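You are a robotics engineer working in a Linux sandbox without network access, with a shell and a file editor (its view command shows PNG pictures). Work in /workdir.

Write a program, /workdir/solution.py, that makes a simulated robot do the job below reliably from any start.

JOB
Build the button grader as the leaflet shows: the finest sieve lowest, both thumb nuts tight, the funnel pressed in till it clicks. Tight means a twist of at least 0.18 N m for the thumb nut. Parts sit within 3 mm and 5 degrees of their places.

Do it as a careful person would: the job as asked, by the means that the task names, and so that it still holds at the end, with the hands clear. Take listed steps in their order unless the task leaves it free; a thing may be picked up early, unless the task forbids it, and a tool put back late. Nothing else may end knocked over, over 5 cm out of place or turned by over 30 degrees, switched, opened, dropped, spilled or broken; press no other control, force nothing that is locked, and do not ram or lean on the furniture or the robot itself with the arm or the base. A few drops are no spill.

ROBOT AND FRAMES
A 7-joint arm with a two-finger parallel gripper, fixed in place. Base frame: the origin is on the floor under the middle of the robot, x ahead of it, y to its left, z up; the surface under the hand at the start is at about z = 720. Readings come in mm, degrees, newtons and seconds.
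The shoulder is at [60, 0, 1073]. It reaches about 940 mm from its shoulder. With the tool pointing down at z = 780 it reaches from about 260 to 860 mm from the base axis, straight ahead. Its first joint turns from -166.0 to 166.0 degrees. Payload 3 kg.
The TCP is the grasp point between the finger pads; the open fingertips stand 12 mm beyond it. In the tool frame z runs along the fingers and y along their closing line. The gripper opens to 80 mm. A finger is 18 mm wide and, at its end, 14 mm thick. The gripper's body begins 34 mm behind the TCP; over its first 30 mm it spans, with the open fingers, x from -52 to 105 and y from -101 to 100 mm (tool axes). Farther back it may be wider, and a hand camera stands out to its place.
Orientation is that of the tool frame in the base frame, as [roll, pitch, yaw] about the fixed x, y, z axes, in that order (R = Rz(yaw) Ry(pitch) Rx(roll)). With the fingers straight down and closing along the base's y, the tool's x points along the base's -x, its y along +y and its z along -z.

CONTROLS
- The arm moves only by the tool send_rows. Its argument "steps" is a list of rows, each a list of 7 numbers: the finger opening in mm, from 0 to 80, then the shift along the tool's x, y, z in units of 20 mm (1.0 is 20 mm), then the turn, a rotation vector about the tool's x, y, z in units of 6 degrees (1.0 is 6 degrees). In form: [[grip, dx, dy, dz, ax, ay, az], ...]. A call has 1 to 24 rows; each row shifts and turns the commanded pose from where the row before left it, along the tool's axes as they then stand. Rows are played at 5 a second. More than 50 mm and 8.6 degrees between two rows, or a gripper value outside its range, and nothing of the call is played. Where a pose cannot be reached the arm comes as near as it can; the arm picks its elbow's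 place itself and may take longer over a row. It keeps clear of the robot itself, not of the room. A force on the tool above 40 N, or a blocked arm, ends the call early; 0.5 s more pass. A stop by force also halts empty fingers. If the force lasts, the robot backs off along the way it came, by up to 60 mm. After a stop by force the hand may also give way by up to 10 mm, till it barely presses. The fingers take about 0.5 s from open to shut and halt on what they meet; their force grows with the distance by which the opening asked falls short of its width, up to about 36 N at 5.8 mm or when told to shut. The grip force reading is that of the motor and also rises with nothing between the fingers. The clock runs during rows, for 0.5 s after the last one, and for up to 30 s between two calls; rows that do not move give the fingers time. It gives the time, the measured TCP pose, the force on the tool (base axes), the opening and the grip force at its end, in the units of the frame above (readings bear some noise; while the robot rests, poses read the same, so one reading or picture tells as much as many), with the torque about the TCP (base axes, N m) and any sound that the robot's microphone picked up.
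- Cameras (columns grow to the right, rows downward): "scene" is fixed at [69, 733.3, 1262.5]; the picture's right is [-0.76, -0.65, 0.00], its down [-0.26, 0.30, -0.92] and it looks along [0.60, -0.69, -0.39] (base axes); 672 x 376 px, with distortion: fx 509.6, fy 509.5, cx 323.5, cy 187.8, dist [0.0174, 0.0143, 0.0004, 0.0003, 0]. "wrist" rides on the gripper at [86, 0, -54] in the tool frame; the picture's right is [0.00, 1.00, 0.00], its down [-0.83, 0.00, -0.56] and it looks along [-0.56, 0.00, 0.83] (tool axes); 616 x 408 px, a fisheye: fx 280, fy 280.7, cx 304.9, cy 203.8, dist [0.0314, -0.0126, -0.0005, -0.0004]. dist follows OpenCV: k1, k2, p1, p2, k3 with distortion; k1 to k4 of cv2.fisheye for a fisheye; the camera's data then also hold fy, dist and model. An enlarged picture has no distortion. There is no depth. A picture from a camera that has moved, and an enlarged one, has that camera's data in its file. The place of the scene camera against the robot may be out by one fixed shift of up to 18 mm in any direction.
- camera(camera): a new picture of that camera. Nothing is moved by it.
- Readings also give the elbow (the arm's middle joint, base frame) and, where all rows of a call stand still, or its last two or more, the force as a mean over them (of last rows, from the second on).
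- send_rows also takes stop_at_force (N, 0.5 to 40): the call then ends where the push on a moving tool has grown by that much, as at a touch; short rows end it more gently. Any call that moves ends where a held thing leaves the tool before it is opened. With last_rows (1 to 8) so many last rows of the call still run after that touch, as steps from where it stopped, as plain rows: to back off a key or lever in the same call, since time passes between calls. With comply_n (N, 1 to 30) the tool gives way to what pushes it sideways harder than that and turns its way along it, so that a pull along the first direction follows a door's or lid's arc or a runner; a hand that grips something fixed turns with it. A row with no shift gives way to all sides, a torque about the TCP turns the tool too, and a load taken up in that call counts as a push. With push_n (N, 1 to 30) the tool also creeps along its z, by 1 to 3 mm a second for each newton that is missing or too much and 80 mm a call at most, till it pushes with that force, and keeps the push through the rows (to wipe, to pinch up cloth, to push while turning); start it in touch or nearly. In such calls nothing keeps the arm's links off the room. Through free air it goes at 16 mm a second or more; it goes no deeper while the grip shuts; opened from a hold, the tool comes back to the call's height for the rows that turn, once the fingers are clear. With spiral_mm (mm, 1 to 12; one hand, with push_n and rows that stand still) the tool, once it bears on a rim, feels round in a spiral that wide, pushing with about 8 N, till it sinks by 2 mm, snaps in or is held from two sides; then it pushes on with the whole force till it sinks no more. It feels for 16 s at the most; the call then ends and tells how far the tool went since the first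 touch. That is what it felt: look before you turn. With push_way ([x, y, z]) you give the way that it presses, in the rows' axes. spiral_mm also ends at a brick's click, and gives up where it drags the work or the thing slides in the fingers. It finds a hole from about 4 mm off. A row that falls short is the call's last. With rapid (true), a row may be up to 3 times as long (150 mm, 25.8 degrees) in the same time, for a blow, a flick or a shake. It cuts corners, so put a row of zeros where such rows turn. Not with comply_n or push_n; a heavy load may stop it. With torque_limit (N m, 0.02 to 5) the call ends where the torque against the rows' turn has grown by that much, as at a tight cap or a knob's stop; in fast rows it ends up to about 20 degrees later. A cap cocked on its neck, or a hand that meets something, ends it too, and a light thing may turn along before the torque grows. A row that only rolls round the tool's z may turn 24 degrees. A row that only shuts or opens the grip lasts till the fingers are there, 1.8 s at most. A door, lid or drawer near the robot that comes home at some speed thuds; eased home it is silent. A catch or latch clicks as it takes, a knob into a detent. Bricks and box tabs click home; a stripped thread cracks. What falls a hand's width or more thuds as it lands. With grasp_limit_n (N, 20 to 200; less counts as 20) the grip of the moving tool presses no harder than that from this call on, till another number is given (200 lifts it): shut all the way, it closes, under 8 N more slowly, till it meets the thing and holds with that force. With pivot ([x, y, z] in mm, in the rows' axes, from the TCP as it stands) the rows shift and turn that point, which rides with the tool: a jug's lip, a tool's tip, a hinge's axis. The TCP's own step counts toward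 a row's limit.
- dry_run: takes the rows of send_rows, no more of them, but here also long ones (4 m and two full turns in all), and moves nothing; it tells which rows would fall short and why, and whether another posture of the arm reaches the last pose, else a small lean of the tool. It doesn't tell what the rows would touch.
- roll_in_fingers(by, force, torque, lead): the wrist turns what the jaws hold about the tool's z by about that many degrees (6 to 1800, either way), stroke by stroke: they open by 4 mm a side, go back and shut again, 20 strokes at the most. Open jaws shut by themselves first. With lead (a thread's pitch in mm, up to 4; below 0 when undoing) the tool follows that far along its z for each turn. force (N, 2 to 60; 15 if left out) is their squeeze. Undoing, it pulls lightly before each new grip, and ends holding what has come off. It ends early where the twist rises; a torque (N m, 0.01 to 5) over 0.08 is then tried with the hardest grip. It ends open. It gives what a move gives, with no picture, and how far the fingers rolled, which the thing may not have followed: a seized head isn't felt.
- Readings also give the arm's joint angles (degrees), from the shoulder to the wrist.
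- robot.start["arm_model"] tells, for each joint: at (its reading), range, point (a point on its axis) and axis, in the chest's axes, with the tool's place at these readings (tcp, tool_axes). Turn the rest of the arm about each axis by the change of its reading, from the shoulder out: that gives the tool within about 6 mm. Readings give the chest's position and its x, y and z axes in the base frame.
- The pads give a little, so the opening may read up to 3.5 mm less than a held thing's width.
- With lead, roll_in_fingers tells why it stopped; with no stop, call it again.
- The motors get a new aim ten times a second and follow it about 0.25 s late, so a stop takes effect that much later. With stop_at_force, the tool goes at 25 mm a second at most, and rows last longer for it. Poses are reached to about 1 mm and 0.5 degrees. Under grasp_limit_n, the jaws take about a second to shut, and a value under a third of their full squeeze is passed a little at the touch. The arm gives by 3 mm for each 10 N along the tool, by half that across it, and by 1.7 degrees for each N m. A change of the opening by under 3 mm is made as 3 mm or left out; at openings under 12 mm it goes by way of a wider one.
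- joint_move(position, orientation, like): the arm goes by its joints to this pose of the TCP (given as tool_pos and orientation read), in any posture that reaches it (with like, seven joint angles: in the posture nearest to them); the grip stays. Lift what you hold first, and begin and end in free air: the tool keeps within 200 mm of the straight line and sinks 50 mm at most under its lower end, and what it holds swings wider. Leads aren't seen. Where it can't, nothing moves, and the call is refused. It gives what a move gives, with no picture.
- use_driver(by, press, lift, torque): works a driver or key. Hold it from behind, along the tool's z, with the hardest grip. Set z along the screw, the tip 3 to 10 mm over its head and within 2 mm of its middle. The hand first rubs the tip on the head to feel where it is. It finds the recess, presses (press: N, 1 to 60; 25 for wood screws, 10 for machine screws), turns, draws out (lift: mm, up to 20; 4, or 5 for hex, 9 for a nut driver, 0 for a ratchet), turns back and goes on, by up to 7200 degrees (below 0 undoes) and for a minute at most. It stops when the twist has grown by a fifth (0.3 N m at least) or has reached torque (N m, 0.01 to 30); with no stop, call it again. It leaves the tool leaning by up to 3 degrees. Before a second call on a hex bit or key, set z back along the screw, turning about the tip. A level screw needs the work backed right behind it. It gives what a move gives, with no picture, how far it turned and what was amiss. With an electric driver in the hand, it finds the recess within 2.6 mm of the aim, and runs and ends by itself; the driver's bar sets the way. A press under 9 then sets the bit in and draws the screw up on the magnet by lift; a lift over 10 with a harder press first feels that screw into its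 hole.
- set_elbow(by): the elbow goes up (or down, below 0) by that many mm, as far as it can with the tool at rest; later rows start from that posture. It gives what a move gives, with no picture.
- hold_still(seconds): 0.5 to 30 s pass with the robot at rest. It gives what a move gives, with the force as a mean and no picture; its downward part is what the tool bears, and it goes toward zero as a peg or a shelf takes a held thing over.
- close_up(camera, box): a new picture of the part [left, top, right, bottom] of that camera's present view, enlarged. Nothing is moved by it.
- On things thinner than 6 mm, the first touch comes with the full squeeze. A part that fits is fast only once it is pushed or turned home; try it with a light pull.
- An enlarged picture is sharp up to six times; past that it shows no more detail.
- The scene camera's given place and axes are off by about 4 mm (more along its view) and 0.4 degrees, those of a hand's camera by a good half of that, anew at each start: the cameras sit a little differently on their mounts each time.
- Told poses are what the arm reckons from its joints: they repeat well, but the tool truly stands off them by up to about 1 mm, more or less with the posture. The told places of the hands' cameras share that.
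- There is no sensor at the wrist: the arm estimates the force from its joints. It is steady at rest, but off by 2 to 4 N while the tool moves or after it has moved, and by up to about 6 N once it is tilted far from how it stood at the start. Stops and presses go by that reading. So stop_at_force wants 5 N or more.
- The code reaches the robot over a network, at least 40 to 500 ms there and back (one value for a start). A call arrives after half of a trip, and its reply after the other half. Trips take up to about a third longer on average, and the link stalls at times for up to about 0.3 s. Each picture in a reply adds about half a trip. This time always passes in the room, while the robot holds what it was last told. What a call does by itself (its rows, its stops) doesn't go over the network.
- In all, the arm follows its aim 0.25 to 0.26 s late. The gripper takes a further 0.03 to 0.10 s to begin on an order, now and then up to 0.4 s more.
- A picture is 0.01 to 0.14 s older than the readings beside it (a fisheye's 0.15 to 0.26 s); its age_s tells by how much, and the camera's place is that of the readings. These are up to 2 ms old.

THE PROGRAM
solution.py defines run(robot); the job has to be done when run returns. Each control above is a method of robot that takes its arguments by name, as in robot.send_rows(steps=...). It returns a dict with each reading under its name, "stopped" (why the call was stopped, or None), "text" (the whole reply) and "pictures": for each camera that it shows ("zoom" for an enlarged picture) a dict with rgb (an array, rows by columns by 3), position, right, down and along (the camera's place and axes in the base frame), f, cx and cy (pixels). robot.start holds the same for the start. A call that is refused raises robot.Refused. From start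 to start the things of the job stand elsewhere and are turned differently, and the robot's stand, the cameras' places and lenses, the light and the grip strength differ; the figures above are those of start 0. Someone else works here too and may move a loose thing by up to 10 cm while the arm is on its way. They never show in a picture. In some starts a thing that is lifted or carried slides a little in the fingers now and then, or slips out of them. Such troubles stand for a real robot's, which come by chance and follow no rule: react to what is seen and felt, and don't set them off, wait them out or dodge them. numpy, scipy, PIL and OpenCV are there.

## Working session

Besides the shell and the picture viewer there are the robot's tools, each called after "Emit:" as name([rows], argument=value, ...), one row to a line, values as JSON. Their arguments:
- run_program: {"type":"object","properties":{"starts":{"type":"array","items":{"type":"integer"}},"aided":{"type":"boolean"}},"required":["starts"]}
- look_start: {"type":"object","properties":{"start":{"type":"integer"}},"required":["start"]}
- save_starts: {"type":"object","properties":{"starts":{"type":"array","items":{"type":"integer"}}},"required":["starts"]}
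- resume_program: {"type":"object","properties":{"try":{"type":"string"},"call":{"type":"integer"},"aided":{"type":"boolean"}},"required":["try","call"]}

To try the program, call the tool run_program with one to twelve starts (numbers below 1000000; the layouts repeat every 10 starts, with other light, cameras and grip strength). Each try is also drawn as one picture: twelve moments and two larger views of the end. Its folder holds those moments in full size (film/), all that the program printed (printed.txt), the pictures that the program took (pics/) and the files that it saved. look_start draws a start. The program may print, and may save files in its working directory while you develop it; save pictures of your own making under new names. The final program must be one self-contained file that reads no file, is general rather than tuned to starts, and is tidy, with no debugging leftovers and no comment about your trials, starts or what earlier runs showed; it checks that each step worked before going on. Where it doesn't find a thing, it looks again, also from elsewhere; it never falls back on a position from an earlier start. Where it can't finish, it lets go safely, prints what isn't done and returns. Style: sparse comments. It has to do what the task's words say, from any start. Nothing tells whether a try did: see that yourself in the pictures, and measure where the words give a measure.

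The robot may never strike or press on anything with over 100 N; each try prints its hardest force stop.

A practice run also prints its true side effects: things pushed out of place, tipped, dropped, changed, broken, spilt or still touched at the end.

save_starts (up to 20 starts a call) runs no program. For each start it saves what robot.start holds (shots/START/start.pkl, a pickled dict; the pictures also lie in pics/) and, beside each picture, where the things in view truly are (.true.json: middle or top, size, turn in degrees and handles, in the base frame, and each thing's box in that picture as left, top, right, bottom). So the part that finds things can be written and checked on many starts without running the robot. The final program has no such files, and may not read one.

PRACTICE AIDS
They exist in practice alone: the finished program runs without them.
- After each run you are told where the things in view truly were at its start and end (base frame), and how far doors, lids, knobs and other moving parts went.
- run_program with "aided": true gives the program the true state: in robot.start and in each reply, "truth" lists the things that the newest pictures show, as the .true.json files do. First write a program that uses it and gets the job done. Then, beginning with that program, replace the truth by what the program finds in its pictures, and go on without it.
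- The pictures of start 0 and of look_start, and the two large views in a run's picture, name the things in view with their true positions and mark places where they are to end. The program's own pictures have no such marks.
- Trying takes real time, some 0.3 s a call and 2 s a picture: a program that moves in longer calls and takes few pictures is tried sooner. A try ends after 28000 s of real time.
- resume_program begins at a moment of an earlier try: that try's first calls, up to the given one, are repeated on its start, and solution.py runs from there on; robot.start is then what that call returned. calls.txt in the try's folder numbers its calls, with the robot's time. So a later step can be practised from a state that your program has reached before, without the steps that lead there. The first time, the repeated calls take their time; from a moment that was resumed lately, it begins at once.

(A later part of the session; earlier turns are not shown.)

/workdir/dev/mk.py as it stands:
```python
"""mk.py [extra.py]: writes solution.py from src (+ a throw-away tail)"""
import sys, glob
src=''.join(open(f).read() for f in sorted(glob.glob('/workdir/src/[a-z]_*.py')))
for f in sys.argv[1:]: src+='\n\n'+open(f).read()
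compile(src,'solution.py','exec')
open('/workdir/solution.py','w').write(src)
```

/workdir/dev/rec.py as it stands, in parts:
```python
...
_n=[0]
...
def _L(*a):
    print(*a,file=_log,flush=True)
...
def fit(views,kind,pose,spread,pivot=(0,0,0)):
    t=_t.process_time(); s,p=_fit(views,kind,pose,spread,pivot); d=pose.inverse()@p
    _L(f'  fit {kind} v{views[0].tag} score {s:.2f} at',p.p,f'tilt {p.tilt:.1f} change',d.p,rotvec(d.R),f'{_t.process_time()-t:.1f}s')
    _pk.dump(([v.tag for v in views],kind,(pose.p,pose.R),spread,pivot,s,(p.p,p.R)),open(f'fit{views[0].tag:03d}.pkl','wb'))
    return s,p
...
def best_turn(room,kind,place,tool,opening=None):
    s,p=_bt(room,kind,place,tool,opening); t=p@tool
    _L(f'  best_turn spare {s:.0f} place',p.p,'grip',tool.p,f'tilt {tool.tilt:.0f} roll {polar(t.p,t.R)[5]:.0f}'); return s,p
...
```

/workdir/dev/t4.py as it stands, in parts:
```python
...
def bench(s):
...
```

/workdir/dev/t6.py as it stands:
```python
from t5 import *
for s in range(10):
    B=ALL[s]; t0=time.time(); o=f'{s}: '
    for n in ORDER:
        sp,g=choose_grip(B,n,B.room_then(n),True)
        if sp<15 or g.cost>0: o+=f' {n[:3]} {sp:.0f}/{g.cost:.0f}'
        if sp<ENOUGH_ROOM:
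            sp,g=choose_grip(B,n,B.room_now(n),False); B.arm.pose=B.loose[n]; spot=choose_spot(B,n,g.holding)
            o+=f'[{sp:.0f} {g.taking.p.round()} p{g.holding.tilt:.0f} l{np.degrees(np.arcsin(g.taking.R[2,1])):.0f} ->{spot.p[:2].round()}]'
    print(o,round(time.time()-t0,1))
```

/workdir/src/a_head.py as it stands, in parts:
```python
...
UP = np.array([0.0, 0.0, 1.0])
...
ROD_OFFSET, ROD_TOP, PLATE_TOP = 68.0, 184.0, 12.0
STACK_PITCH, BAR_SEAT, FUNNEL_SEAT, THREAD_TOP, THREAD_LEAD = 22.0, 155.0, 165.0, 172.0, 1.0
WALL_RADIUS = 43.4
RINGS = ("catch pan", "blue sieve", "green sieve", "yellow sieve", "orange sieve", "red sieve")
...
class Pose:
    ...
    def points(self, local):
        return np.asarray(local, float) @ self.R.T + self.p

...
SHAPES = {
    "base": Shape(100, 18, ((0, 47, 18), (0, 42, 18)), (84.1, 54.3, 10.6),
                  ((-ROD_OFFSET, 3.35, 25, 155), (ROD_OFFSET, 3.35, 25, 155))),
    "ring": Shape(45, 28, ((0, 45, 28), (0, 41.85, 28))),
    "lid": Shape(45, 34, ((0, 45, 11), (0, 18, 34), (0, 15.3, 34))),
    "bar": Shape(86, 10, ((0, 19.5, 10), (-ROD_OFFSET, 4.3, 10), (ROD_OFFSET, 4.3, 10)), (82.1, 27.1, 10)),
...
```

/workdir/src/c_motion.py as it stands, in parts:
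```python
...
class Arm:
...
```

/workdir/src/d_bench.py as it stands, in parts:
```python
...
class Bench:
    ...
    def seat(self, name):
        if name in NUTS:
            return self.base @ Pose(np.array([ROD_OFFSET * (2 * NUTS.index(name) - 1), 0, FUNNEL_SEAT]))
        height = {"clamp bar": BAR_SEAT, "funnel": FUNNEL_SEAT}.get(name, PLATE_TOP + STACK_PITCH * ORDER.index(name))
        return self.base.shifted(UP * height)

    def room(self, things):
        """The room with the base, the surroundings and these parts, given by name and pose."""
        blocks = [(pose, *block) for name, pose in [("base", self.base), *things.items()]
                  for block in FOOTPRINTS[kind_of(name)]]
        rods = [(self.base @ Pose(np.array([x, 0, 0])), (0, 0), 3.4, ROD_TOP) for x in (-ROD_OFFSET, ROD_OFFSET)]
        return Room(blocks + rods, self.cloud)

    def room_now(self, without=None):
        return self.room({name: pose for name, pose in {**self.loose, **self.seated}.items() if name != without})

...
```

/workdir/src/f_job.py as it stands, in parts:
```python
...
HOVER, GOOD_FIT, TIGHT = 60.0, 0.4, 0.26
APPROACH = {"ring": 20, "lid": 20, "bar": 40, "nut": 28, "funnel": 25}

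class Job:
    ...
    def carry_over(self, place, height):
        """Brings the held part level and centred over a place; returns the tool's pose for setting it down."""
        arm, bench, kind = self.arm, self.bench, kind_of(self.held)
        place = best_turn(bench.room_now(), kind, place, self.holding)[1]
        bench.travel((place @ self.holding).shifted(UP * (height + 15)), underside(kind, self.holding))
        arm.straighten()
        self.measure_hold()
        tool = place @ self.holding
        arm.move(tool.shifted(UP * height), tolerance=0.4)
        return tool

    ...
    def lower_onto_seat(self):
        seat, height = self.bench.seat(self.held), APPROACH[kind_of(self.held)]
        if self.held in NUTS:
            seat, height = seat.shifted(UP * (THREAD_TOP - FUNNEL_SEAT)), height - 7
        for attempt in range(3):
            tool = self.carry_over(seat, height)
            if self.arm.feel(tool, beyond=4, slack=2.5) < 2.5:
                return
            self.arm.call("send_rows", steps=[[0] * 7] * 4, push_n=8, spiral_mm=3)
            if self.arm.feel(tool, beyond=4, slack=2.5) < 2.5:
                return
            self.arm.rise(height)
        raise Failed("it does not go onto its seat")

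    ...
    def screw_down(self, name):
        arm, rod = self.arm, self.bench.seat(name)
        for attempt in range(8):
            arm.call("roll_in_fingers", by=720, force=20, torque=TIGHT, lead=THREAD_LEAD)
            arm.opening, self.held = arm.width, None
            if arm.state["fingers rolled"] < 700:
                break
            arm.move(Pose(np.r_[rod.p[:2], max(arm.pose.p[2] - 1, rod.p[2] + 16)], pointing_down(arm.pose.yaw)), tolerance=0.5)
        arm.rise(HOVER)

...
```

```bash
cd /workdir && for s in 0 1 2 3 4 5 6 7 8 9; do ls -l --time-style=full-iso runs/012_start$s/v*.pkl 2>/dev/null | awk -v s=$s 'NR==1{a=$7} {b=$7} END{print s,a,b}'; done; awk '{print $4}' runs/021_start0/calls.txt | sort | uniq -c; awk '/take blue/{p=1} /take green/{p=0} p' runs/021_start0/log.txt | cut -c1-200
```

```text
0 00:58:39.240910905 00:59:50.900910905
1 00:58:16.120910905 00:59:24.920910905
2 00:58:16.684910905 00:59:29.099249716
3 00:58:40.064910905 00:59:53.223739558
4 00:58:36.996910905 00:59:44.832910905
5 00:59:06.756910905 01:00:07.624679049
6 00:58:16.616910905 00:59:26.063199239
7 00:58:39.804910905 00:59:22.138747903
8  
9 00:59:01.700910905 00:59:59.152910905
     56 camera
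     43 close_up
     56 hold_still
     15 joint_move
      6 roll_in_fingers
    264 send_rows
take blue sieve {'to_seat': True}
  best_turn spare 18 place [564.8 -17.8 720. ] grip [ 0.  43.4 21. ] tilt 0 roll 18
    139.3 send_rows 2 {} [653.2, 104.3, 812.3] [176.2, -0.7, 94.7] F [0.1, -0.3, 1.2] w 18.0 0.0 
    141.2 send_rows 5 {} [654.4, 103.9, 901.4] [176.2, -0.7, 94.8] F [-0.3, -0.3, -0.6] w 18.0 0.1 
    144.2 send_rows 11 {} [546.3, -56.6, 901.5] [-179.8, -0.2, 155.0] F [1.0, 0.0, 0.0] w 18.0 0.0 
    146.1 send_rows 5 {} [546.6, -56.9, 800.0] [179.9, -0.1, 154.9] F [0.3, 0.3, -0.3] w 18.0 0.1 
  fit ring v20 score 0.85 at [566.6 -16.9 720. ] tilt 0.0 change [-1.3 -1.6  0. ] [0. 0. 0.] 0.1s
    149.4 send_rows 1 {} [548.4, -55.7, 769.2] [179.9, -0.1, 154.9] F [0.4, 0.2, 1.0] w 18.0 0.1 
feel 
    151.3 send_rows 4 {'stop_at_force': 7} [548.2, -56.7, 741.2] [179.9, -0.1, 154.8] F [1.0, 1.0, -0.5] w 18.0 0.0 
 -> feel 0.2
    152.7 send_rows 2 {} [547.9, -56.6, 742.2] [179.6, 0.2, 155.3] F [0.9, 0.3, 2.0] w 5.9 35.5 
    154.5 send_rows 4 {} [548.1, -56.2, 802.0] [-179.8, 0.2, 155.3] F [1.3, -0.1, -0.7] w 5.8 35.9 
lower_onto_seat 
  best_turn spare 4 place [695.4 107.9 754. ] grip [ 0.  43.4 21. ] tilt 0 roll 79
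    156.8 send_rows 7 {} [547.8, -56.5, 961.3] [-179.9, 0.2, 155.3] F [0.1, 0.3, -0.7] w 5.8 35.6 
    159.4 send_rows 9 {} [655.5, 93.2, 962.1] [-179.8, 0.1, 109.9] F [-0.3, 1.3, -0.3] w 5.8 35.8 
    161.6 send_rows 7 {} [655.3, 93.4, 810.0] [179.9, 0.0, 109.9] F [0.7, -0.4, 0.0] w 5.8 36.3 
  fit ring v22 score 0.92 at [693.7 107.2 786.7] tilt 2.9 change [-0.1  2.7 -2.3] [ 3.   0.1 -0. ] 0.2s
    165.0 send_rows 1 {} [655.4, 93.9, 795.3] [176.9, -0.1, 109.6] F [0.8, 0.0, -1.5] w 5.8 36.2 
    166.0 send_rows 1 {} [655.3, 93.7, 795.3] [176.9, -0.1, 109.6] F [0.9, 0.0, -1.5] w 5.8 36.3 
    167.0 send_rows 1 {} [655.8, 92.8, 795.0] [177.1, -0.6, 110.1] F [1.0, -0.3, -0.9] w 5.8 35.8 
    168.0 send_rows 1 {} [656.0, 94.5, 796.2] [177.4, 0.1, 110.1] F [0.2, 1.2, -0.8] w 5.8 36.2 
feel 
    170.0 send_rows 4 {'stop_at_force': 7} [657.2, 93.5, 775.3] [177.0, -0.1, 109.6] F [0.1, -0.4, 1.0] w 5.8 36.0 ["stopped in row 4: the force on the tool changed by as much as was asked; the comman
 -> feel -0.1
    171.4 send_rows 2 {} [656.1, 93.0, 775.2] [177.0, -0.1, 109.6] F [0.9, 0.4, 0.4] w 17.6 0.1 
    173.0 send_rows 4 {} [655.4, 93.2, 835.5] [177.0, -0.1, 109.6] F [0.3, 0.7, -0.2] w 17.6 0.0 
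  fit ring v24 score 0.83 at [696.4 107.5 754. ] tilt 0.1 change [-0.4 -1.   0. ] [ 0.   0.1 -0. ] 0.4s
```

```bash
cd /workdir && python - <<'E'
s=open('src/a_head.py').read()
s=s.replace('''STACK_PITCH, BAR_SEAT, FUNNEL_SEAT, THREAD_TOP, THREAD_LEAD = 22.0, 155.0, 165.0, 172.0, 1.0
''','''STACK_PITCH, BAR_SEAT, NUT_SEAT, FUNNEL_SEAT = 22.0, 157.0, 167.0, 165.0
THREAD_LENGTH, THREAD_LEAD = 5.0, 1.0
''')
open('src/a_head.py','w').write(s)
s=open('src/d_bench.py').read()
s=s.replace("0, FUNNEL_SEAT]))","0, NUT_SEAT]))")
open('src/d_bench.py','w').write(s)
s=open('src/f_job.py').read()
s=s.replace("UP * (THREAD_TOP - FUNNEL_SEAT)), height - 7","UP * THREAD_LENGTH), height - THREAD_LENGTH")
s=s.replace("best_turn(bench.room_now(), kind, place, self.holding)","best_turn(bench.room(bench.loose), kind, place, self.holding)")
s=s.replace('"nut": 28','"nut": 24')
s=s.replace("tolerance=0.4)","tolerance=0.6)").replace("tolerance=0.5)","tolerance=0.9)")
open('src/f_job.py','w').write(s)
s=open('dev/rec.py').read()
s=s.replace('''    _pk.dump(([v.tag''','''    T=[t for t in _truth[0] if (kind in t['name'] or kind=='ring' and t['name'] in RINGS)]
    if T:
        c=p.points(UP*SHAPES[kind].height/2); t=min(T,key=lambda t:np.linalg.norm(t['centre']-c)); _L('      truth',t['name'],t['centre'],'tilt',t['tilt'],'yaw',t['yaw'],'err',c-t['centre'])
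    _pk.dump(([v.tag''')
s+='''
_truth=[[]]
_look=Arm.look
class _Spy:
    def __init__(s,r): s._r=r
    def __getattr__(s,n):
        f=getattr(s._r,n)
        if n!='camera': return f
        def g(**k):
            r=f(**k); _truth[0]=r.get('truth',[]); _pk.dump(_truth[0],open(f't{_n[0]:03d}.pkl','wb')); return r
        return g
_run=run
def run(robot): _run(_Spy(robot))
_print=print
def print(*a,**k):
    if not k: _L('PRINT',*a)
    _print(*a,**k)
'''
open('dev/rec.py','w').write(s)
E
python dev/mk.py dev/rec.py && cd dev && python t6.py | cut -c1-330
```

```text
0:  cla -9/4[11 [35.  9. 18.] p7 l-4 ->[ 605. -192.]] fir -12/0[12 [ 1. -0. 16.] p7 l0 ->[701. 288.]] sec -1/0[18 [-1. -0. 16.] p7 l0 ->[ 797. -120.]] 7.9
1:  yel 18/4 red 18/4 cla -4/4[14 [-13.   9.  18.] p7 l4 ->[580. -50.]] 2.5
2:  sie 18/2 cla -9/4[13 [-69.  -0.  16.] p21 l0 ->[469. 249.]] sec -18/0[6 [ 1. -0. 16.] p7 l0 ->[541.  33.]] fun -20/0[18 [-2. -0. 40.] p14 l0 ->[637. -15.]] 8.8
3:  sie 18/1 cla -6/2[15 [38. -0. 18.] p14 l4 ->[612. 333.]] 2.9
4:  blu -15/4[4 [-4. 43. 24.] p40 l7 ->[449. 526.]] red 15/4 fir -20/0[10 [-1. -0. 16.] p7 l0 ->[473. 526.]] sec -99/0[17 [-2. -0. 17.] p14 l0 ->[185. 622.]] 7.8
5:  cla -24/4[10 [10. -0. 18.] p14 l4 ->[419. 511.]] 2.1
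6:  yel 18/4 sie 18/1 cla -10/4[9 [-63.   9.  20.] p28 l4 ->[602. 221.]] sec -9/0[17 [ 0.  0. 15.] p0 l0 ->[362. 581.]] 4.3
7:  red 9/7 cla 0/4[18 [72.  0. 14.] p0 l0 ->[581. 543.]] fir -99/0[18 [ 2. -0. 17.] p14 l0 ->[557. 615.]] 4.9
8:  red 15/0 cla -26/2[9 [45.  9. 20.] p21 l4 ->[519. 504.]] 2.9
9:  sie 18/2 cla -25/2[8 [-14.  -0.  16.] p14 l0 ->[495. 266.]] sec 6/0[12 [ 0.  0. 15.] p0 l0 ->[783. -22.]] 5.0
```

Emit:
run_program(starts=[10,11,12,13,14,15,16,17,18,19,24,28], aided=true)

```text
start 10: the program ran to its end; ended at 937 s after 457 calls; force stops 1, the hardest at 40 N; side effects: none; picture: runs/022_start10/film.png
truly, at the start (base frame, mm): catch pan middle [799.0, 272.0, 734.0], turned -90.0 degrees; blue sieve middle [566.0, -15.0, 734.0], turned 178.0 degrees; green sieve middle [498.0, 150.0, 734.0], turned -178.0 degrees; yellow sieve middle [765.0, -236.0, 734.0], turned 99.0 degrees; orange sieve middle [589.0, 264.0, 734.0], turned -88.0 degrees; red sieve middle [693.0, -58.0, 734.0], turned -159.0 degrees; sieve lid middle [700.0, 393.0, 737.0], turned 105.0 degrees; clamp bar middle [820.0, 114.0, 725.0], turned -89.0 degrees; thumb nut middle [811.0, -72.0, 727.0], turned -84.0 degrees; thumb nut middle [625.0, 168.0, 727.0], turned 87.0 degrees; funnel middle [486.0, -185.0, 741.0], turned 29.0 degrees
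truly, at the end (base frame, mm): catch pan middle [695.0, 109.0, 746.0], turned -7.0 degrees; blue sieve middle [695.0, 109.0, 768.0], turned 120.0 degrees; green sieve middle [695.0, 110.0, 790.0], turned 104.0 degrees; yellow sieve middle [695.0, 110.0, 812.0], turned 48.0 degrees; orange sieve middle [695.0, 109.0, 834.0], turned 176.0 degrees; red sieve middle [695.0, 109.0, 856.0], turned -160.0 degrees; sieve lid middle [695.0, 108.0, 881.0], turned 85.0 degrees; clamp bar middle [694.0, 109.0, 882.0], turned 90.0 degrees; thumb nut middle [695.0, 42.0, 894.0], turned -106.0 degrees; thumb nut middle [695.0, 178.0, 894.0], turned 54.0 degrees; funnel middle [695.0, 108.0, 906.0], turned 65.0 degrees; leaflet middle [987.0, 50.0, 853.0], turned -93.0 degrees
truly, parts that move: top chest drawer slides from 0 (shut) to 313 (open) mm: 0 at the start, 0 to 0 on the way, 0 at the end
sieve lid: it slipped out of the fingers
The grader is built.

start 11: the program ran to its end; ended at 1706 s after 770 calls; force stops 0; side effects: none; picture: runs/022_start11/film.png
truly, at the start (base frame, mm): catch pan middle [540.0, -238.0, 734.0], turned -58.0 degrees; blue sieve middle [559.0, -445.0, 734.0], turned -40.0 degrees; green sieve middle [461.0, 72.0, 734.0], turned -127.0 degrees; yellow sieve middle [712.0, -530.0, 734.0], turned 73.0 degrees; orange sieve middle [465.0, -97.0, 734.0], turned -98.0 degrees; red sieve middle [687.0, -396.0, 734.0], turned -93.0 degrees; sieve lid middle [655.0, 42.0, 737.0], turned -106.0 degrees; clamp bar middle [788.0, -223.0, 725.0], turned 95.0 degrees; thumb nut middle [666.0, -55.0, 727.0], turned 5.0 degrees; thumb nut middle [742.0, -82.0, 727.0], turned -66.0 degrees; funnel middle [500.0, -578.0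, 741.0], turned -78.0 degrees; button back middle [610.0, 205.0, 744.0], turned -90.0 degrees; button centre middle [610.0, 145.0, 725.0], turned -90.0 degrees; button back middle [665.0, 205.0, 744.0], turned -90.0 degrees; parts rail middle [665.0, 205.0, 729.0], turned 0.0 degrees; button centre middle [665.0, 145.0, 725.0], turned -90.0 degrees
truly, at the end (base frame, mm): catch pan middle [645.0, -240.0, 746.0], turned -92.0 degrees; blue sieve middle [645.0, -240.0, 768.0], turned -59.0 degrees; green sieve middle [645.0, -241.0, 790.0], turned 164.0 degrees; yellow sieve middle [645.0, -241.0, 812.0], turned 79.0 degrees; orange sieve middle [646.0, -241.0, 834.0], turned -143.0 degrees; red sieve middle [645.0, -240.0, 856.0], turned -167.0 degrees; sieve lid middle [645.0, -240.0, 882.0], turned -130.0 degrees; clamp bar middle [645.0, -241.0, 887.0], turned 90.0 degrees; thumb nut middle [645.0, -308.0, 890.0], turned -135.0 degrees; thumb nut middle [606.0, -77.0, 727.0], turned -30.0 degrees; funnel middle [500.0, -578.0, 741.0], turned -78.0 degrees
clamp bar: it is not where it was
second thumb nut: it does not go onto its seat
second thumb nut: it does not go onto its seat
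second thumb nut: it does not go onto its seat
second thumb nut: it does not go onto its seat
second thumb nut: it does not go onto its seat
Not done: second thumb nut, funnel

start 12: the program ran to its end; ended at 897 s after 412 calls; force stops 0; side effects: gr funnel is still touched; picture: runs/022_start12/film.png
truly, at the start (base frame, mm): catch pan middle [743.0, 315.0, 734.0], turned -84.0 degrees; blue sieve middle [524.0, -73.0, 734.0], turned 53.0 degrees; green sieve middle [422.0, 373.0, 734.0], turned 116.0 degrees; yellow sieve middle [698.0, -112.0, 734.0], turned -130.0 degrees; orange sieve middle [610.0, 378.0, 734.0], turned -64.0 degrees; red sieve middle [525.0, 151.0, 734.0], turned -105.0 degrees; sieve lid middle [775.0, 452.0, 737.0], turned -104.0 degrees; clamp bar middle [768.0, 154.0, 725.0], turned -85.0 degrees; thumb nut middle [605.0, 474.0, 727.0], turned 134.0 degrees; thumb nut middle [596.0, 56.0, 727.0], turned -74.0 degrees; funnel middle [668.0, 51.0, 741.0], turned 2.0 degrees
truly, at the end (base frame, mm): catch pan middle [645.0, 159.0, 746.0], turned 78.0 degrees; blue sieve middle [645.0, 159.0, 768.0], turned 3.0 degrees; green sieve middle [645.0, 159.0, 790.0], turned 12.0 degrees; yellow sieve middle [645.0, 160.0, 812.0], turned 169.0 degrees; orange sieve middle [644.0, 160.0, 834.0], turned -168.0 degrees; red sieve middle [645.0, 160.0, 856.0], turned -151.0 degrees; sieve lid middle [645.0, 160.0, 881.0], turned -118.0 degrees; clamp bar middle [645.0, 159.0, 882.0], turned 90.0 degrees; thumb nut middle [645.0, 228.0, 894.0], turned 37.0 degrees; thumb nut middle [645.0, 92.0, 894.0], turned 173.0 degrees; funnel middle [630.0, -84.0, 781.0], turned -110.0 degrees; leaflet middle [930.0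, 108.0, 853.0], turned -92.0 degrees
second thumb nut: it is not where it was
funnel: it can't be made out in the fingers
it can't be made out in the fingers
Not done: funnel

start 13: the program ran to its end; ended at 1261 s after 705 calls; force stops 0; side effects: none; picture: runs/022_start13/film.png
truly, at the start (base frame, mm): catch pan middle [750.0, 273.0, 734.0], turned -90.0 degrees; blue sieve middle [463.0, -9.0, 734.0], turned 47.0 degrees; green sieve middle [445.0, 291.0, 734.0], turned 96.0 degrees; yellow sieve middle [782.0, -174.0, 734.0], turned -91.0 degrees; orange sieve middle [553.0, 150.0, 734.0], turned -90.0 degrees; red sieve middle [741.0, -40.0, 734.0], turned 119.0 degrees; sieve lid middle [762.0, 383.0, 737.0], turned 88.0 degrees; clamp bar middle [824.0, 130.0, 725.0], turned -89.0 degrees; thumb nut middle [552.0, 239.0, 727.0], turned 32.0 degrees; thumb nut middle [569.0, 47.0, 727.0], turned 73.0 degrees; funnel middle [645.0, -191.0, 741.0], turned -85.0 degrees; button centre middle [660.0, 495.0, 725.0], turned -90.0 degrees
truly, at the end (base frame, mm): catch pan middle [696.0, 110.0, 746.0], turned -116.0 degrees; blue sieve middle [696.0, 110.0, 768.0], turned -14.0 degrees; green sieve middle [695.0, 110.0, 790.0], turned 1.0 degrees; yellow sieve middle [695.0, 110.0, 812.0], turned -145.0 degrees; orange sieve middle [695.0, 110.0, 834.0], turned 170.0 degrees; red sieve middle [695.0, 110.0, 856.0], turned -176.0 degrees; sieve lid middle [695.0, 110.0, 882.0], turned 68.0 degrees; clamp bar middle [695.0, 110.0, 887.0], turned 90.0 degrees; thumb nut middle [695.0, 42.0, 891.0], turned -33.0 degrees; thumb nut middle [616.0, 263.0, 727.0], turned 79.0 degrees; funnel middle [645.0, -191.0, 741.0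], turned -85.0 degrees
second thumb nut: it does not go onto its seat
second thumb nut: it does not go onto its seat
second thumb nut: it does not go onto its seat
second thumb nut: it does not go onto its seat
second thumb nut: it does not go onto its seat
Not done: second thumb nut, funnel

start 14: the program ran to its end; ended at 473 s after 232 calls; force stops 5, the hardest at 40 N; side effects: none; picture: runs/022_start14/film.png
truly, at the start (base frame, mm): catch pan middle [230.0, 718.0, 734.0], turned 179.0 degrees; blue sieve middle [458.0, 745.0, 734.0], turned 4.0 degrees; green sieve middle [88.0, 597.0, 734.0], turned -93.0 degrees; yellow sieve middle [682.0, 484.0, 734.0], turned -121.0 degrees; orange sieve middle [206.0, 528.0, 734.0], turned -5.0 degrees; red sieve middle [622.0, 636.0, 734.0], turned -48.0 degrees; sieve lid middle [97.0, 764.0, 737.0], turned 28.0 degrees; clamp bar middle [362.0, 478.0, 725.0], turned 125.0 degrees; thumb nut middle [263.0, 804.0, 727.0], turned -142.0 degrees; thumb nut middle [501.0, 624.0, 727.0], turned 121.0 degrees; funnel middle [558.0, 504.0, 741.0], turned -170.0 degrees
truly, at the end (base frame, mm): catch pan middle [389.0, 646.0, 746.0], turned 157.0 degrees; blue sieve middle [458.0, 745.0, 734.0], turned 4.0 degrees; green sieve middle [88.0, 597.0, 734.0], turned -93.0 degrees; yellow sieve middle [682.0, 484.0, 734.0], turned -121.0 degrees; orange sieve middle [206.0, 528.0, 734.0], turned -5.0 degrees; red sieve middle [622.0, 636.0, 734.0], turned -48.0 degrees; sieve lid middle [97.0, 764.0, 737.0], turned 28.0 degrees; clamp bar middle [362.0, 478.0, 725.0], turned 125.0 degrees; thumb nut middle [263.0, 804.0, 727.0], turned -142.0 degrees; thumb nut middle [473.0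, 528.0, 727.0], turned -135.0 degrees; funnel middle [558.0, 504.0, 741.0], turned -170.0 degrees
blue sieve: the arm stopped: stopped in row 7: the force on the tool passed its limit at 40 N (the readings are from after the stop); the commanded pose is now the measured one
blue sieve: the arm stopped: stopped in row 6: the force on the tool passed its limit at 40 N (the readings are from after the stop); the commanded pose is now the measured one
blue sieve: the arm stopped: stopped in row 6: the force on the tool passed its limit at 40 N (the readings are from after the stop); the commanded pose is now the measured one
blue sieve: the arm stopped: stopped in row 6: the force on the tool passed its limit at 40 N (the readings are from after the stop); the commanded pose is now the measured one
blue sieve: the arm stopped: stopped in row 6: the force on the tool passed its limit at 40 N (the readings are from after the stop); the commanded pose is now the measured one
Not done: blue sieve, green sieve, yellow sieve, orange sieve, red sieve, sieve lid, clamp bar, first thumb nut, second thumb nut, funnel

start 15: the program ran to its end; ended at 1124 s after 644 calls; force stops 0; side effects: none; picture: runs/022_start15/film.png
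truly, at the start (base frame, mm): catch pan middle [560.0, 443.0, 734.0], turned 30.0 degrees; blue sieve middle [570.0, 143.0, 734.0], turned 15.0 degrees; green sieve middle [324.0, 446.0, 734.0], turned -104.0 degrees; yellow sieve middle [884.0, 129.0, 734.0], turned -73.0 degrees; orange sieve middle [487.0, 269.0, 734.0], turned 8.0 degrees; red sieve middle [758.0, 227.0, 734.0], turned -20.0 degrees; sieve lid middle [528.0, 589.0, 737.0], turned -133.0 degrees; clamp bar middle [737.0, 412.0, 725.0], turned -48.0 degrees; thumb nut middle [383.0, 350.0, 727.0], turned -128.0 degrees; thumb nut middle [696.0, 131.0, 727.0], turned 21.0 degrees; funnel middle [733.0, -62.0, 741.0], turned 122.0 degrees; button back middle [322.0, 612.0, 744.0], turned -45.0 degrees; button centre middle [364.0, 569.0, 725.0], turned -45.0 degrees; button back middle [360.0, 651.0, 744.0], turned -45.0 degrees
truly, at the end (base frame, mm): catch pan middle [662.0, 322.0, 746.0], turned 14.0 degrees; blue sieve middle [662.0, 322.0, 768.0], turned -15.0 degrees; green sieve middle [662.0, 322.0, 790.0], turned -180.0 degrees; yellow sieve middle [661.0, 322.0, 812.0], turned -48.0 degrees; orange sieve middle [661.0, 322.0, 834.0], turned -37.0 degrees; red sieve middle [661.0, 322.0, 856.0], turned -44.0 degrees; sieve lid middle [661.0, 322.0, 882.0], turned -153.0 degrees; clamp bar middle [662.0, 322.0, 887.0], turned -45.0 degrees; thumb nut middle [709.0, 274.0, 891.0], turned 158.0 degrees; thumb nut middle [496.0, 386.0, 727.0], turned 54.0 degrees; funnel middle [733.0, -62.0, 741.0], turned 122.0 degrees
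catch pan: it slipped out of the fingers
second thumb nut: it does not go onto its seat
second thumb nut: it does not go onto its seat
second thumb nut: it does not go onto its seat
second thumb nut: it slipped out of the fingers
second thumb nut: it slipped out of the fingers
Not done: second thumb nut, funnel

start 16: the program ran to its end; ended at 866 s after 394 calls; force stops 0; side effects: none; picture: runs/022_start16/film.png
truly, at the start (base frame, mm): catch pan middle [484.0, 589.0, 734.0], turned -42.0 degrees; blue sieve middle [478.0, 259.0, 734.0], turned 125.0 degrees; green sieve middle [241.0, 556.0, 734.0], turned -122.0 degrees; yellow sieve middle [866.0, 272.0, 734.0], turned 120.0 degrees; orange sieve middle [380.0, 477.0, 734.0], turned -142.0 degrees; red sieve middle [735.0, 310.0, 734.0], turned 48.0 degrees; sieve lid middle [429.0, 720.0, 737.0], turned 60.0 degrees; clamp bar middle [646.0, 527.0, 725.0], turned -47.0 degrees; thumb nut middle [393.0, 351.0, 727.0], turned 32.0 degrees; thumb nut middle [470.0, 406.0, 727.0], turned 77.0 degrees; funnel middle [757.0, 152.0, 741.0], turned -160.0 degrees; button centre middle [258.0, 675.0, 725.0], turned -45.0 degrees
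truly, at the end (base frame, mm): catch pan middle [555.0, 428.0, 746.0], turned -66.0 degrees; blue sieve middle [555.0, 428.0, 768.0], turned 81.0 degrees; green sieve middle [555.0, 428.0, 790.0], turned 149.0 degrees; yellow sieve middle [555.0, 428.0, 812.0], turned 146.0 degrees; orange sieve middle [555.0, 427.0, 834.0], turned 148.0 degrees; red sieve middle [555.0, 427.0, 856.0], turned 29.0 degrees; sieve lid middle [556.0, 427.0, 881.0], turned 35.0 degrees; clamp bar middle [555.0, 427.0, 882.0], turned -45.0 degrees; thumb nut middle [507.0, 476.0, 894.0], turned -1.0 degrees; thumb nut middle [603.0, 380.0, 894.0], turned 19.0 degrees; funnel middle [556.0, 427.0, 906.0], turned -130.0 degrees; leaflet middle [810.0, 580.0, 853.0], turned -44.0 degrees
truly, parts that move: top chest drawer slides from 0 (shut) to 313 (open) mm: 0 at the start, 0 to 0 on the way, 0 at the end
The grader is built.

start 17: the program ran to its end; ended at 1259 s after 701 calls; force stops 0; side effects: none; picture: runs/022_start17/film.png
truly, at the start (base frame, mm): catch pan middle [503.0, 466.0, 734.0], turned -38.0 degrees; blue sieve middle [695.0, 193.0, 734.0], turned -56.0 degrees; green sieve middle [341.0, 456.0, 734.0], turned -144.0 degrees; yellow sieve middle [854.0, 175.0, 734.0], turned -48.0 degrees; orange sieve middle [455.0, 264.0, 734.0], turned 108.0 degrees; red sieve middle [772.0, 343.0, 734.0], turned 47.0 degrees; sieve lid middle [439.0, 604.0, 737.0], turned -38.0 degrees; clamp bar middle [654.0, 510.0, 725.0], turned -25.0 degrees; thumb nut middle [582.0, 627.0, 727.0], turned -72.0 degrees; thumb nut middle [560.0, 217.0, 727.0], turned -15.0 degrees; funnel middle [736.0, 87.0, 741.0], turned -133.0 degrees
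truly, at the end (base frame, mm): catch pan middle [626.0, 358.0, 746.0], turned -73.0 degrees; blue sieve middle [626.0, 357.0, 768.0], turned -86.0 degrees; green sieve middle [626.0, 357.0, 790.0], turned 140.0 degrees; yellow sieve middle [625.0, 358.0, 812.0], turned -68.0 degrees; orange sieve middle [625.0, 358.0, 834.0], turned 59.0 degrees; red sieve middle [625.0, 358.0, 856.0], turned -3.0 degrees; sieve lid middle [626.0, 357.0, 883.0], turned -68.0 degrees; clamp bar middle [626.0, 357.0, 887.0], turned -45.0 degrees; thumb nut middle [463.0, 423.0, 727.0], turned -83.0 degrees; thumb nut middle [674.0, 309.0, 890.0], turned -167.0 degrees; funnel middle [736.0, 87.0, 741.0], turned -133.0 degrees
truly, parts that move: top chest drawer slides from 0 (shut) to 313 (open) mm: 0 at the start, 0 to 0 on the way, 0 at the end
second thumb nut: it does not go onto its seat
second thumb nut: it does not go onto its seat
second thumb nut: it does not go onto its seat
second thumb nut: it does not go onto its seat
second thumb nut: it does not go onto its seat
Not done: second thumb nut, funnel

start 18: the program ran to its end; ended at 840 s after 380 calls; force stops 0; side effects: none; picture: runs/022_start18/film.png
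truly, at the start (base frame, mm): catch pan middle [119.0, 734.0, 734.0], turned 9.0 degrees; blue sieve middle [265.0, 542.0, 734.0], turned -21.0 degrees; green sieve middle [7.0, 559.0, 734.0], turned -76.0 degrees; yellow sieve middle [633.0, 462.0, 734.0], turned -98.0 degrees; orange sieve middle [138.0, 609.0, 734.0], turned 1.0 degrees; red sieve middle [483.0, 662.0, 734.0], turned -9.0 degrees; sieve lid middle [-9.0, 741.0, 737.0], turned -96.0 degrees; clamp bar middle [298.0, 764.0, 725.0], turned -8.0 degrees; thumb nut middle [100.0, 487.0, 727.0], turned 16.0 degrees; thumb nut middle [384.0, 538.0, 727.0], turned -177.0 degrees; funnel middle [389.0, 384.0, 741.0], turned 105.0 degrees
truly, at the end (base frame, mm): catch pan middle [291.0, 644.0, 746.0], turned -77.0 degrees; blue sieve middle [291.0, 645.0, 768.0], turned -61.0 degrees; green sieve middle [291.0, 644.0, 790.0], turned -142.0 degrees; yellow sieve middle [291.0, 645.0, 812.0], turned -109.0 degrees; orange sieve middle [292.0, 645.0, 834.0], turned -49.0 degrees; red sieve middle [292.0, 645.0, 856.0], turned 1.0 degrees; sieve lid middle [292.0, 645.0, 881.0], turned -121.0 degrees; clamp bar middle [291.0, 645.0, 881.0], turned 0.0 degrees; thumb nut middle [358.0, 645.0, 894.0], turned -33.0 degrees; thumb nut middle [222.0, 645.0, 892.0], turned -23.0 degrees; funnel middle [292.0, 645.0, 906.0], turned 124.0 degrees; leaflet middle [318.0, 941.0, 853.0], turned -2.0 degrees
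The grader is built.

start 19: the program ran to its end; ended at 912 s after 457 calls; force stops 1, the hardest at 40 N; side effects: gr nut0 is still touched; picture: runs/022_start19/film.png
truly, at the start (base frame, mm): catch pan middle [590.0, 201.0, 734.0], turned -85.0 degrees; blue sieve middle [596.0, 72.0, 734.0], turned -128.0 degrees; green sieve middle [529.0, 489.0, 734.0], turned 20.0 degrees; yellow sieve middle [790.0, -117.0, 734.0], turned -76.0 degrees; orange sieve middle [638.0, 353.0, 734.0], turned 12.0 degrees; red sieve middle [747.0, 72.0, 734.0], turned 131.0 degrees; sieve lid middle [738.0, 505.0, 737.0], turned -79.0 degrees; clamp bar middle [799.0, 256.0, 725.0], turned 111.0 degrees; thumb nut middle [843.0, 103.0, 727.0], turned 95.0 degrees; thumb nut middle [693.0, -63.0, 727.0], turned -53.0 degrees; funnel middle [448.0, -23.0, 741.0], turned -66.0 degrees
truly, at the end (base frame, mm): catch pan middle [695.0, 210.0, 746.0], turned 10.0 degrees; blue sieve middle [694.0, 211.0, 768.0], turned 162.0 degrees; green sieve middle [695.0, 211.0, 791.0], turned -91.0 degrees; yellow sieve middle [696.0, 211.0, 813.0], turned -138.0 degrees; orange sieve middle [696.0, 210.0, 835.0], turned -90.0 degrees; red sieve middle [697.0, 209.0, 858.0], turned -176.0 degrees; sieve lid middle [698.0, 208.0, 884.0], turned -96.0 degrees; clamp bar middle [699.0, 207.0, 892.0], turned 86.0 degrees; thumb nut middle [615.0, 361.0, 772.0], turned 128.0 degrees; funnel middle [448.0, -23.0, 741.0], turned -66.0 degrees; button centre middle [660.0, 595.0, 725.0], turned -90.0 degrees; button centre middle [715.0, 595.0, 725.0], turned -90.0 degrees; button centre middle [770.0, 595.0, 725.0], turned -90.0 degrees; button back middle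 [660.0, 655.0, 744.0], turned -90.0 degrees; button back middle [715.0, 655.0, 744.0], turned -90.0 degrees; parts rail middle [715.0, 655.0, 729.0], turned 0.0 degrees
truly, parts that move: top chest drawer slides from 0 (shut) to 313 (open) mm: 0 at the start, 0 to 0 on the way, 0 at the end
second thumb nut: it does not go onto its seat
second thumb nut: the arm stopped: stopped in row 1: the force on the tool passed its limit at 40 N (the readings are from after the stop); the commanded pose is now the measured one
it can't be made out in the fingers
Not done: second thumb nut, funnel

start 24: the program ran to its end; ended at 697 s after 290 calls; force stops 2, the hardest at 40 N; side effects: none; picture: runs/022_start24/film.png
truly, at the start (base frame, mm): catch pan middle [230.0, 718.0, 734.0], turned 179.0 degrees; blue sieve middle [458.0, 745.0, 734.0], turned 4.0 degrees; green sieve middle [88.0, 597.0, 734.0], turned -93.0 degrees; yellow sieve middle [682.0, 484.0, 734.0], turned -121.0 degrees; orange sieve middle [206.0, 528.0, 734.0], turned -5.0 degrees; red sieve middle [622.0, 636.0, 734.0], turned -48.0 degrees; sieve lid middle [97.0, 764.0, 737.0], turned 28.0 degrees; clamp bar middle [362.0, 478.0, 725.0], turned 125.0 degrees; thumb nut middle [263.0, 804.0, 727.0], turned -142.0 degrees; thumb nut middle [501.0, 624.0, 727.0], turned 121.0 degrees; funnel middle [558.0, 504.0, 741.0], turned -170.0 degrees; button back middle [-55.0, 610.0, 744.0], turned 0.0 degrees; button centre middle [5.0, 610.0, 725.0], turned 0.0 degrees; button back middle [-55.0, 665.0, 744.0], turned 0.0 degrees; button centre middle [5.0, 665.0, 725.0], turned 0.0 degrees; parts rail middle [-55.0, 665.0, 729.0], turned 90.0 degrees
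truly, at the end (base frame, mm): catch pan middle [390.0, 645.0, 746.0], turned 159.0 degrees; blue sieve middle [458.0, 745.0, 734.0], turned 4.0 degrees; green sieve middle [88.0, 597.0, 734.0], turned -93.0 degrees; yellow sieve middle [682.0, 484.0, 734.0], turned -121.0 degrees; orange sieve middle [206.0, 528.0, 734.0], turned -5.0 degrees; red sieve middle [622.0, 636.0, 734.0], turned -48.0 degrees; sieve lid middle [97.0, 764.0, 737.0], turned 28.0 degrees; clamp bar middle [362.0, 478.0, 725.0], turned 125.0 degrees; thumb nut middle [263.0, 804.0, 727.0], turned -142.0 degrees; thumb nut middle [475.0, 527.0, 727.0], turned -136.0 degrees; funnel middle [558.0, 504.0, 741.0], turned -170.0 degrees; button back middle [-55.0, 610.0, 744.0], turned 0.0 degrees; button centre middle [5.0, 610.0, 725.0], turned 0.0 degrees; button back middle [-55.0, 665.0, 744.0], turned 0.0 degrees; parts rail middle [-55.0, 665.0, 729.0], turned 90.0 degrees; button centre middle [5.0, 665.0, 725.0], turned 0.0 degrees
blue sieve: there is no room for the hand
blue sieve: there is no room for the hand
blue sieve: the arm stopped: stopped in row 6: the force on the tool passed its limit at 40 N (the readings are from after the stop); the commanded pose is now the measured one
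blue sieve: the arm stopped: stopped in row 6: the force on the tool passed its limit at 40 N (the readings are from after the stop); the commanded pose is now the measured one
blue sieve: there is no room for the hand
Not done: blue sieve, green sieve, yellow sieve, orange sieve, red sieve, sieve lid, clamp bar, first thumb nut, second thumb nut, funnel

start 28: the program ran to its end; ended at 1339 s after 752 calls; force stops 0; side effects: none; picture: runs/022_start28/film.png
truly, at the start (base frame, mm): catch pan middle [119.0, 734.0, 734.0], turned 9.0 degrees; blue sieve middle [265.0, 542.0, 734.0], turned -21.0 degrees; green sieve middle [7.0, 559.0, 734.0], turned -76.0 degrees; yellow sieve middle [633.0, 462.0, 734.0], turned -98.0 degrees; orange sieve middle [138.0, 609.0, 734.0], turned 1.0 degrees; red sieve middle [483.0, 662.0, 734.0], turned -9.0 degrees; sieve lid middle [-9.0, 741.0, 737.0], turned -96.0 degrees; clamp bar middle [298.0, 764.0, 725.0], turned -8.0 degrees; thumb nut middle [100.0, 487.0, 727.0], turned 16.0 degrees; thumb nut middle [384.0, 538.0, 727.0], turned -177.0 degrees; funnel middle [389.0, 384.0, 741.0], turned 105.0 degrees
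truly, at the end (base frame, mm): catch pan middle [290.0, 644.0, 746.0], turned -79.0 degrees; blue sieve middle [290.0, 644.0, 768.0], turned -59.0 degrees; green sieve middle [290.0, 645.0, 790.0], turned -141.0 degrees; yellow sieve middle [290.0, 645.0, 812.0], turned -107.0 degrees; orange sieve middle [290.0, 645.0, 834.0], turned -49.0 degrees; red sieve middle [290.0, 645.0, 856.0], turned -24.0 degrees; sieve lid middle [290.0, 645.0, 883.0], turned -112.0 degrees; clamp bar middle [290.0, 645.0, 887.0], turned 0.0 degrees; thumb nut middle [222.0, 645.0, 890.0], turned -102.0 degrees; thumb nut middle [473.0, 598.0, 727.0], turned 143.0 degrees; funnel middle [389.0, 384.0, 741.0], turned 105.0 degrees
sieve lid: it slipped out of the fingers
second thumb nut: it does not go onto its seat
second thumb nut: it does not go onto its seat
second thumb nut: it does not go onto its seat
second thumb nut: it does not go onto its seat
second thumb nut: it does not go onto its seat
Not done: second thumb nut, funnel
```

```bash
cd /workdir; ls runs | tail -13 | tr '\n' ' '; for s in 10 11 12 13 15 16 17 18 19 28; do echo "== $s"; grep -E "roll_in|screw_down" runs/022_start$s/log.txt | sed -E "s/\{.*\} //; s/ F \[.*\] w [0-9.]+ [0-9.]+//; s/'strokes: [0-9]+'//; s/the twist at the wrist rose to the torque asked for/TORQUE/" | cut -c1-140; done
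```

```text
021_start0 022_start10 022_start11 022_start12 022_start13 022_start14 022_start15 022_start16 022_start17 022_start18 022_start19 022_start24 022_start28 == 10
screw_down first thumb nut 
    626.1 roll_in_fingers 0 [695.2, 41.6, 905.4] [179.8, -0.3, 164.6] ['fingers rolled: 720.0', ]
    676.0 roll_in_fingers 0 [695.1, 41.5, 902.5] [179.8, 0.4, 164.0] ['fingers rolled: 720.0', ]
    713.3 roll_in_fingers 0 [694.9, 41.7, 901.2] [179.9, 0.4, 177.6] ['fingers rolled: 398.0', , 'stopped: TORQUE']
screw_down second thumb nut 
    808.5 roll_in_fingers 0 [694.8, 177.6, 905.3] [-179.9, -1.0, 174.7] ['fingers rolled: 720.0', ]
    858.6 roll_in_fingers 0 [694.8, 177.7, 903.3] [-179.6, -0.5, 174.5] ['fingers rolled: 720.0', ]
    896.5 roll_in_fingers 0 [695.3, 177.6, 902.7] [-179.9, -0.1, 158.6] ['fingers rolled: 398.0', , 'stopped: TORQUE']
== 11
screw_down first thumb nut 
    736.0 roll_in_fingers 0 [645.0, -308.0, 904.1] [179.8, -1.1, 129.5] ['fingers rolled: 720.0', ]
    788.0 roll_in_fingers 0 [645.1, -308.0, 901.9] [-179.4, -0.3, 129.3] ['fingers rolled: 720.0', ]
    839.1 roll_in_fingers 0 [644.5, -307.8, 900.5] [179.6, 0.6, 128.8] ['fingers rolled: 720.0', ]
    890.1 roll_in_fingers 0 [645.0, -307.9, 899.9] [179.5, -0.2, 128.1] ['fingers rolled: 720.0', ]
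    918.9 roll_in_fingers 0 [644.4, -308.0, 902.8] [179.7, -0.2, -172.4] ['fingers rolled: 172.0', , 'stopped: TORQUE']
== 12
screw_down first thumb nut 
    543.7 roll_in_fingers 0 [644.1, 92.0, 903.9] [-179.5, -0.5, 169.7] ['fingers rolled: 720.0', ]
    594.0 roll_in_fingers 0 [644.5, 92.0, 900.6] [-179.4, 0.7, 169.2] ['fingers rolled: 720.0', ]
    631.5 roll_in_fingers 0 [645.8, 91.9, 901.8] [-180.0, 0.0, 169.3] ['fingers rolled: 399.0', , 'stopped: TORQUE']
screw_down second thumb nut 
    754.3 roll_in_fingers 0 [644.7, 227.7, 904.7] [179.5, -1.2, 179.5] ['fingers rolled: 720.0', ]
    803.9 roll_in_fingers 0 [644.8, 227.7, 901.6] [-179.3, -0.1, 178.8] ['fingers rolled: 720.0', ]
    848.9 roll_in_fingers 0 [644.4, 227.9, 901.2] [-179.9, 0.4, -178.2] ['fingers rolled: 398.0', , 'stopped: TORQUE']
== 13
screw_down first thumb nut 
    517.7 roll_in_fingers 0 [695.0, 41.5, 904.5] [180.0, 0.4, 161.5] ['fingers rolled: 720.0', ]
    569.8 roll_in_fingers 0 [695.0, 41.5, 901.7] [179.7, -0.6, 161.3] ['fingers rolled: 720.0', ]
    621.8 roll_in_fingers 0 [695.5, 41.3, 901.4] [179.9, -0.7, 161.2] ['fingers rolled: 720.0', ]
    674.0 roll_in_fingers 0 [695.4, 41.4, 900.9] [-179.3, -0.4, 161.2] ['fingers rolled: 720.0', ]
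    690.4 roll_in_fingers 0 [695.3, 41.5, 902.5] [-179.9, 0.1, 105.4] ['fingers rolled: 50.0', , 'stopped: TORQUE']
== 15
screw_down first thumb nut 
    528.5 roll_in_fingers 0 [710.0, 272.6, 905.2] [179.1, -0.8, -175.6] ['fingers rolled: 720.0', ]
    578.9 roll_in_fingers 0 [710.0, 272.9, 903.2] [179.8, -0.9, -176.4] ['fingers rolled: 720.0', ]
    629.2 roll_in_fingers 0 [710.6, 272.9, 902.3] [-179.6, -0.6, -177.3] ['fingers rolled: 720.0', ]
    689.1 roll_in_fingers 0 [709.8, 272.3, 901.9] [-179.5, -0.1, -134.3] ['fingers rolled: 720.0', ]
    718.3 roll_in_fingers 0 [709.5, 272.5, 902.5] [180.0, 0.0, -131.9] ['fingers rolled: 179.0', , 'stopped: TORQUE']
== 16
screw_down first thumb nut 
    549.5 roll_in_fingers 0 [602.4, 379.7, 905.9] [179.7, -1.5, -165.8] ['fingers rolled: 720.0', ]
    602.4 roll_in_fingers 0 [602.0, 379.8, 903.9] [-179.9, -0.7, -166.3] ['fingers rolled: 720.0', ]
    642.0 roll_in_fingers 0 [602.2, 379.9, 902.6] [180.0, 0.1, -162.3] ['fingers rolled: 392.0', , 'stopped: TORQUE']
screw_down second thumb nut 
    728.0 roll_in_fingers 0 [505.7, 476.0, 906.0] [-179.8, -0.1, -156.2] ['fingers rolled: 720.0', ]
    780.2 roll_in_fingers 0 [505.7, 475.4, 903.2] [179.6, 0.5, -155.9] ['fingers rolled: 720.0', ]
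    820.6 roll_in_fingers 0 [506.0, 475.4, 902.8] [180.0, 0.1, -147.3] ['fingers rolled: 392.0', , 'stopped: TORQUE']
== 17
screw_down first thumb nut 
    428.3 roll_in_fingers 0 [674.0, 309.0, 905.3] [-179.7, -0.5, -175.2] ['fingers rolled: 720.0', ]
    480.4 roll_in_fingers 0 [673.6, 308.7, 902.5] [179.6, 0.0, -175.6] ['fingers rolled: 720.0', ]
    531.5 roll_in_fingers 0 [673.8, 308.9, 901.4] [179.1, 0.2, -175.7] ['fingers rolled: 720.0', ]
    584.3 roll_in_fingers 0 [674.3, 308.9, 900.8] [179.8, -0.2, -175.9] ['fingers rolled: 720.0', ]
    623.9 roll_in_fingers 0 [673.7, 308.5, 903.1] [179.8, 0.1, -113.1] ['fingers rolled: 168.0', , 'stopped: TORQUE']
== 18
screw_down first thumb nut 
    489.5 roll_in_fingers 0 [357.6, 644.5, 905.1] [179.7, -1.4, -136.5] ['fingers rolled: 720.0', ]
    540.6 roll_in_fingers 0 [357.9, 645.2, 901.6] [179.0, 0.5, -136.5] ['fingers rolled: 720.0', ]
    579.1 roll_in_fingers 0 [357.9, 645.5, 901.8] [179.9, -0.1, -143.7] ['fingers rolled: 413.0', , 'stopped: TORQUE']
screw_down second thumb nut 
    658.7 roll_in_fingers 0 [221.7, 644.8, 903.6] [179.5, -0.5, -125.7] ['fingers rolled: 720.0', ]
    712.0 roll_in_fingers 0 [222.1, 645.2, 900.8] [-179.6, 0.5, -126.1] ['fingers rolled: 720.0', ]
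    763.9 roll_in_fingers 0 [221.8, 644.7, 900.2] [180.0, 0.6, -126.2] ['fingers rolled: 720.0', ]
    801.4 roll_in_fingers 0 [221.7, 644.8, 902.5] [179.8, -0.4, -80.9] ['fingers rolled: 310.0', , 'stopped: TORQUE']
== 19
screw_down first thumb nut 
    579.1 roll_in_fingers 0 [695.1, 141.7, 904.8] [179.7, -1.1, 174.8] ['fingers rolled: 720.0', ]
    629.2 roll_in_fingers 0 [695.2, 141.9, 902.3] [-179.2, -0.3, 173.7] ['fingers rolled: 720.0', ]
    679.6 roll_in_fingers 0 [695.1, 141.5, 901.9] [179.0, 0.5, 173.8] ['fingers rolled: 720.0', ]
    730.2 roll_in_fingers 0 [695.4, 141.8, 901.5] [179.4, -0.6, 173.4] ['fingers rolled: 720.0', ]
    757.8 roll_in_fingers 0 [695.0, 141.6, 903.2] [179.9, -0.3, -172.0] ['fingers rolled: 149.0', , 'stopped: TORQUE']
== 28
screw_down first thumb nut 
    571.5 roll_in_fingers 0 [222.2, 645.3, 904.8] [179.7, -0.2, -125.9] ['fingers rolled: 720.0', ]
    622.8 roll_in_fingers 0 [222.4, 645.6, 901.9] [179.7, -0.8, -126.6] ['fingers rolled: 720.0', ]
    672.8 roll_in_fingers 0 [221.9, 644.6, 901.1] [180.0, -0.9, -126.7] ['fingers rolled: 720.0', ]
    723.6 roll_in_fingers 0 [222.0, 644.8, 901.8] [-179.3, -0.1, -127.1] ['fingers rolled: 720.0', ]
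    794.2 roll_in_fingers 0 [221.9, 644.7, 904.1] [-179.5, -0.1, -76.8] ['fingers rolled: 655.0', , 'stopped: TORQUE']
```

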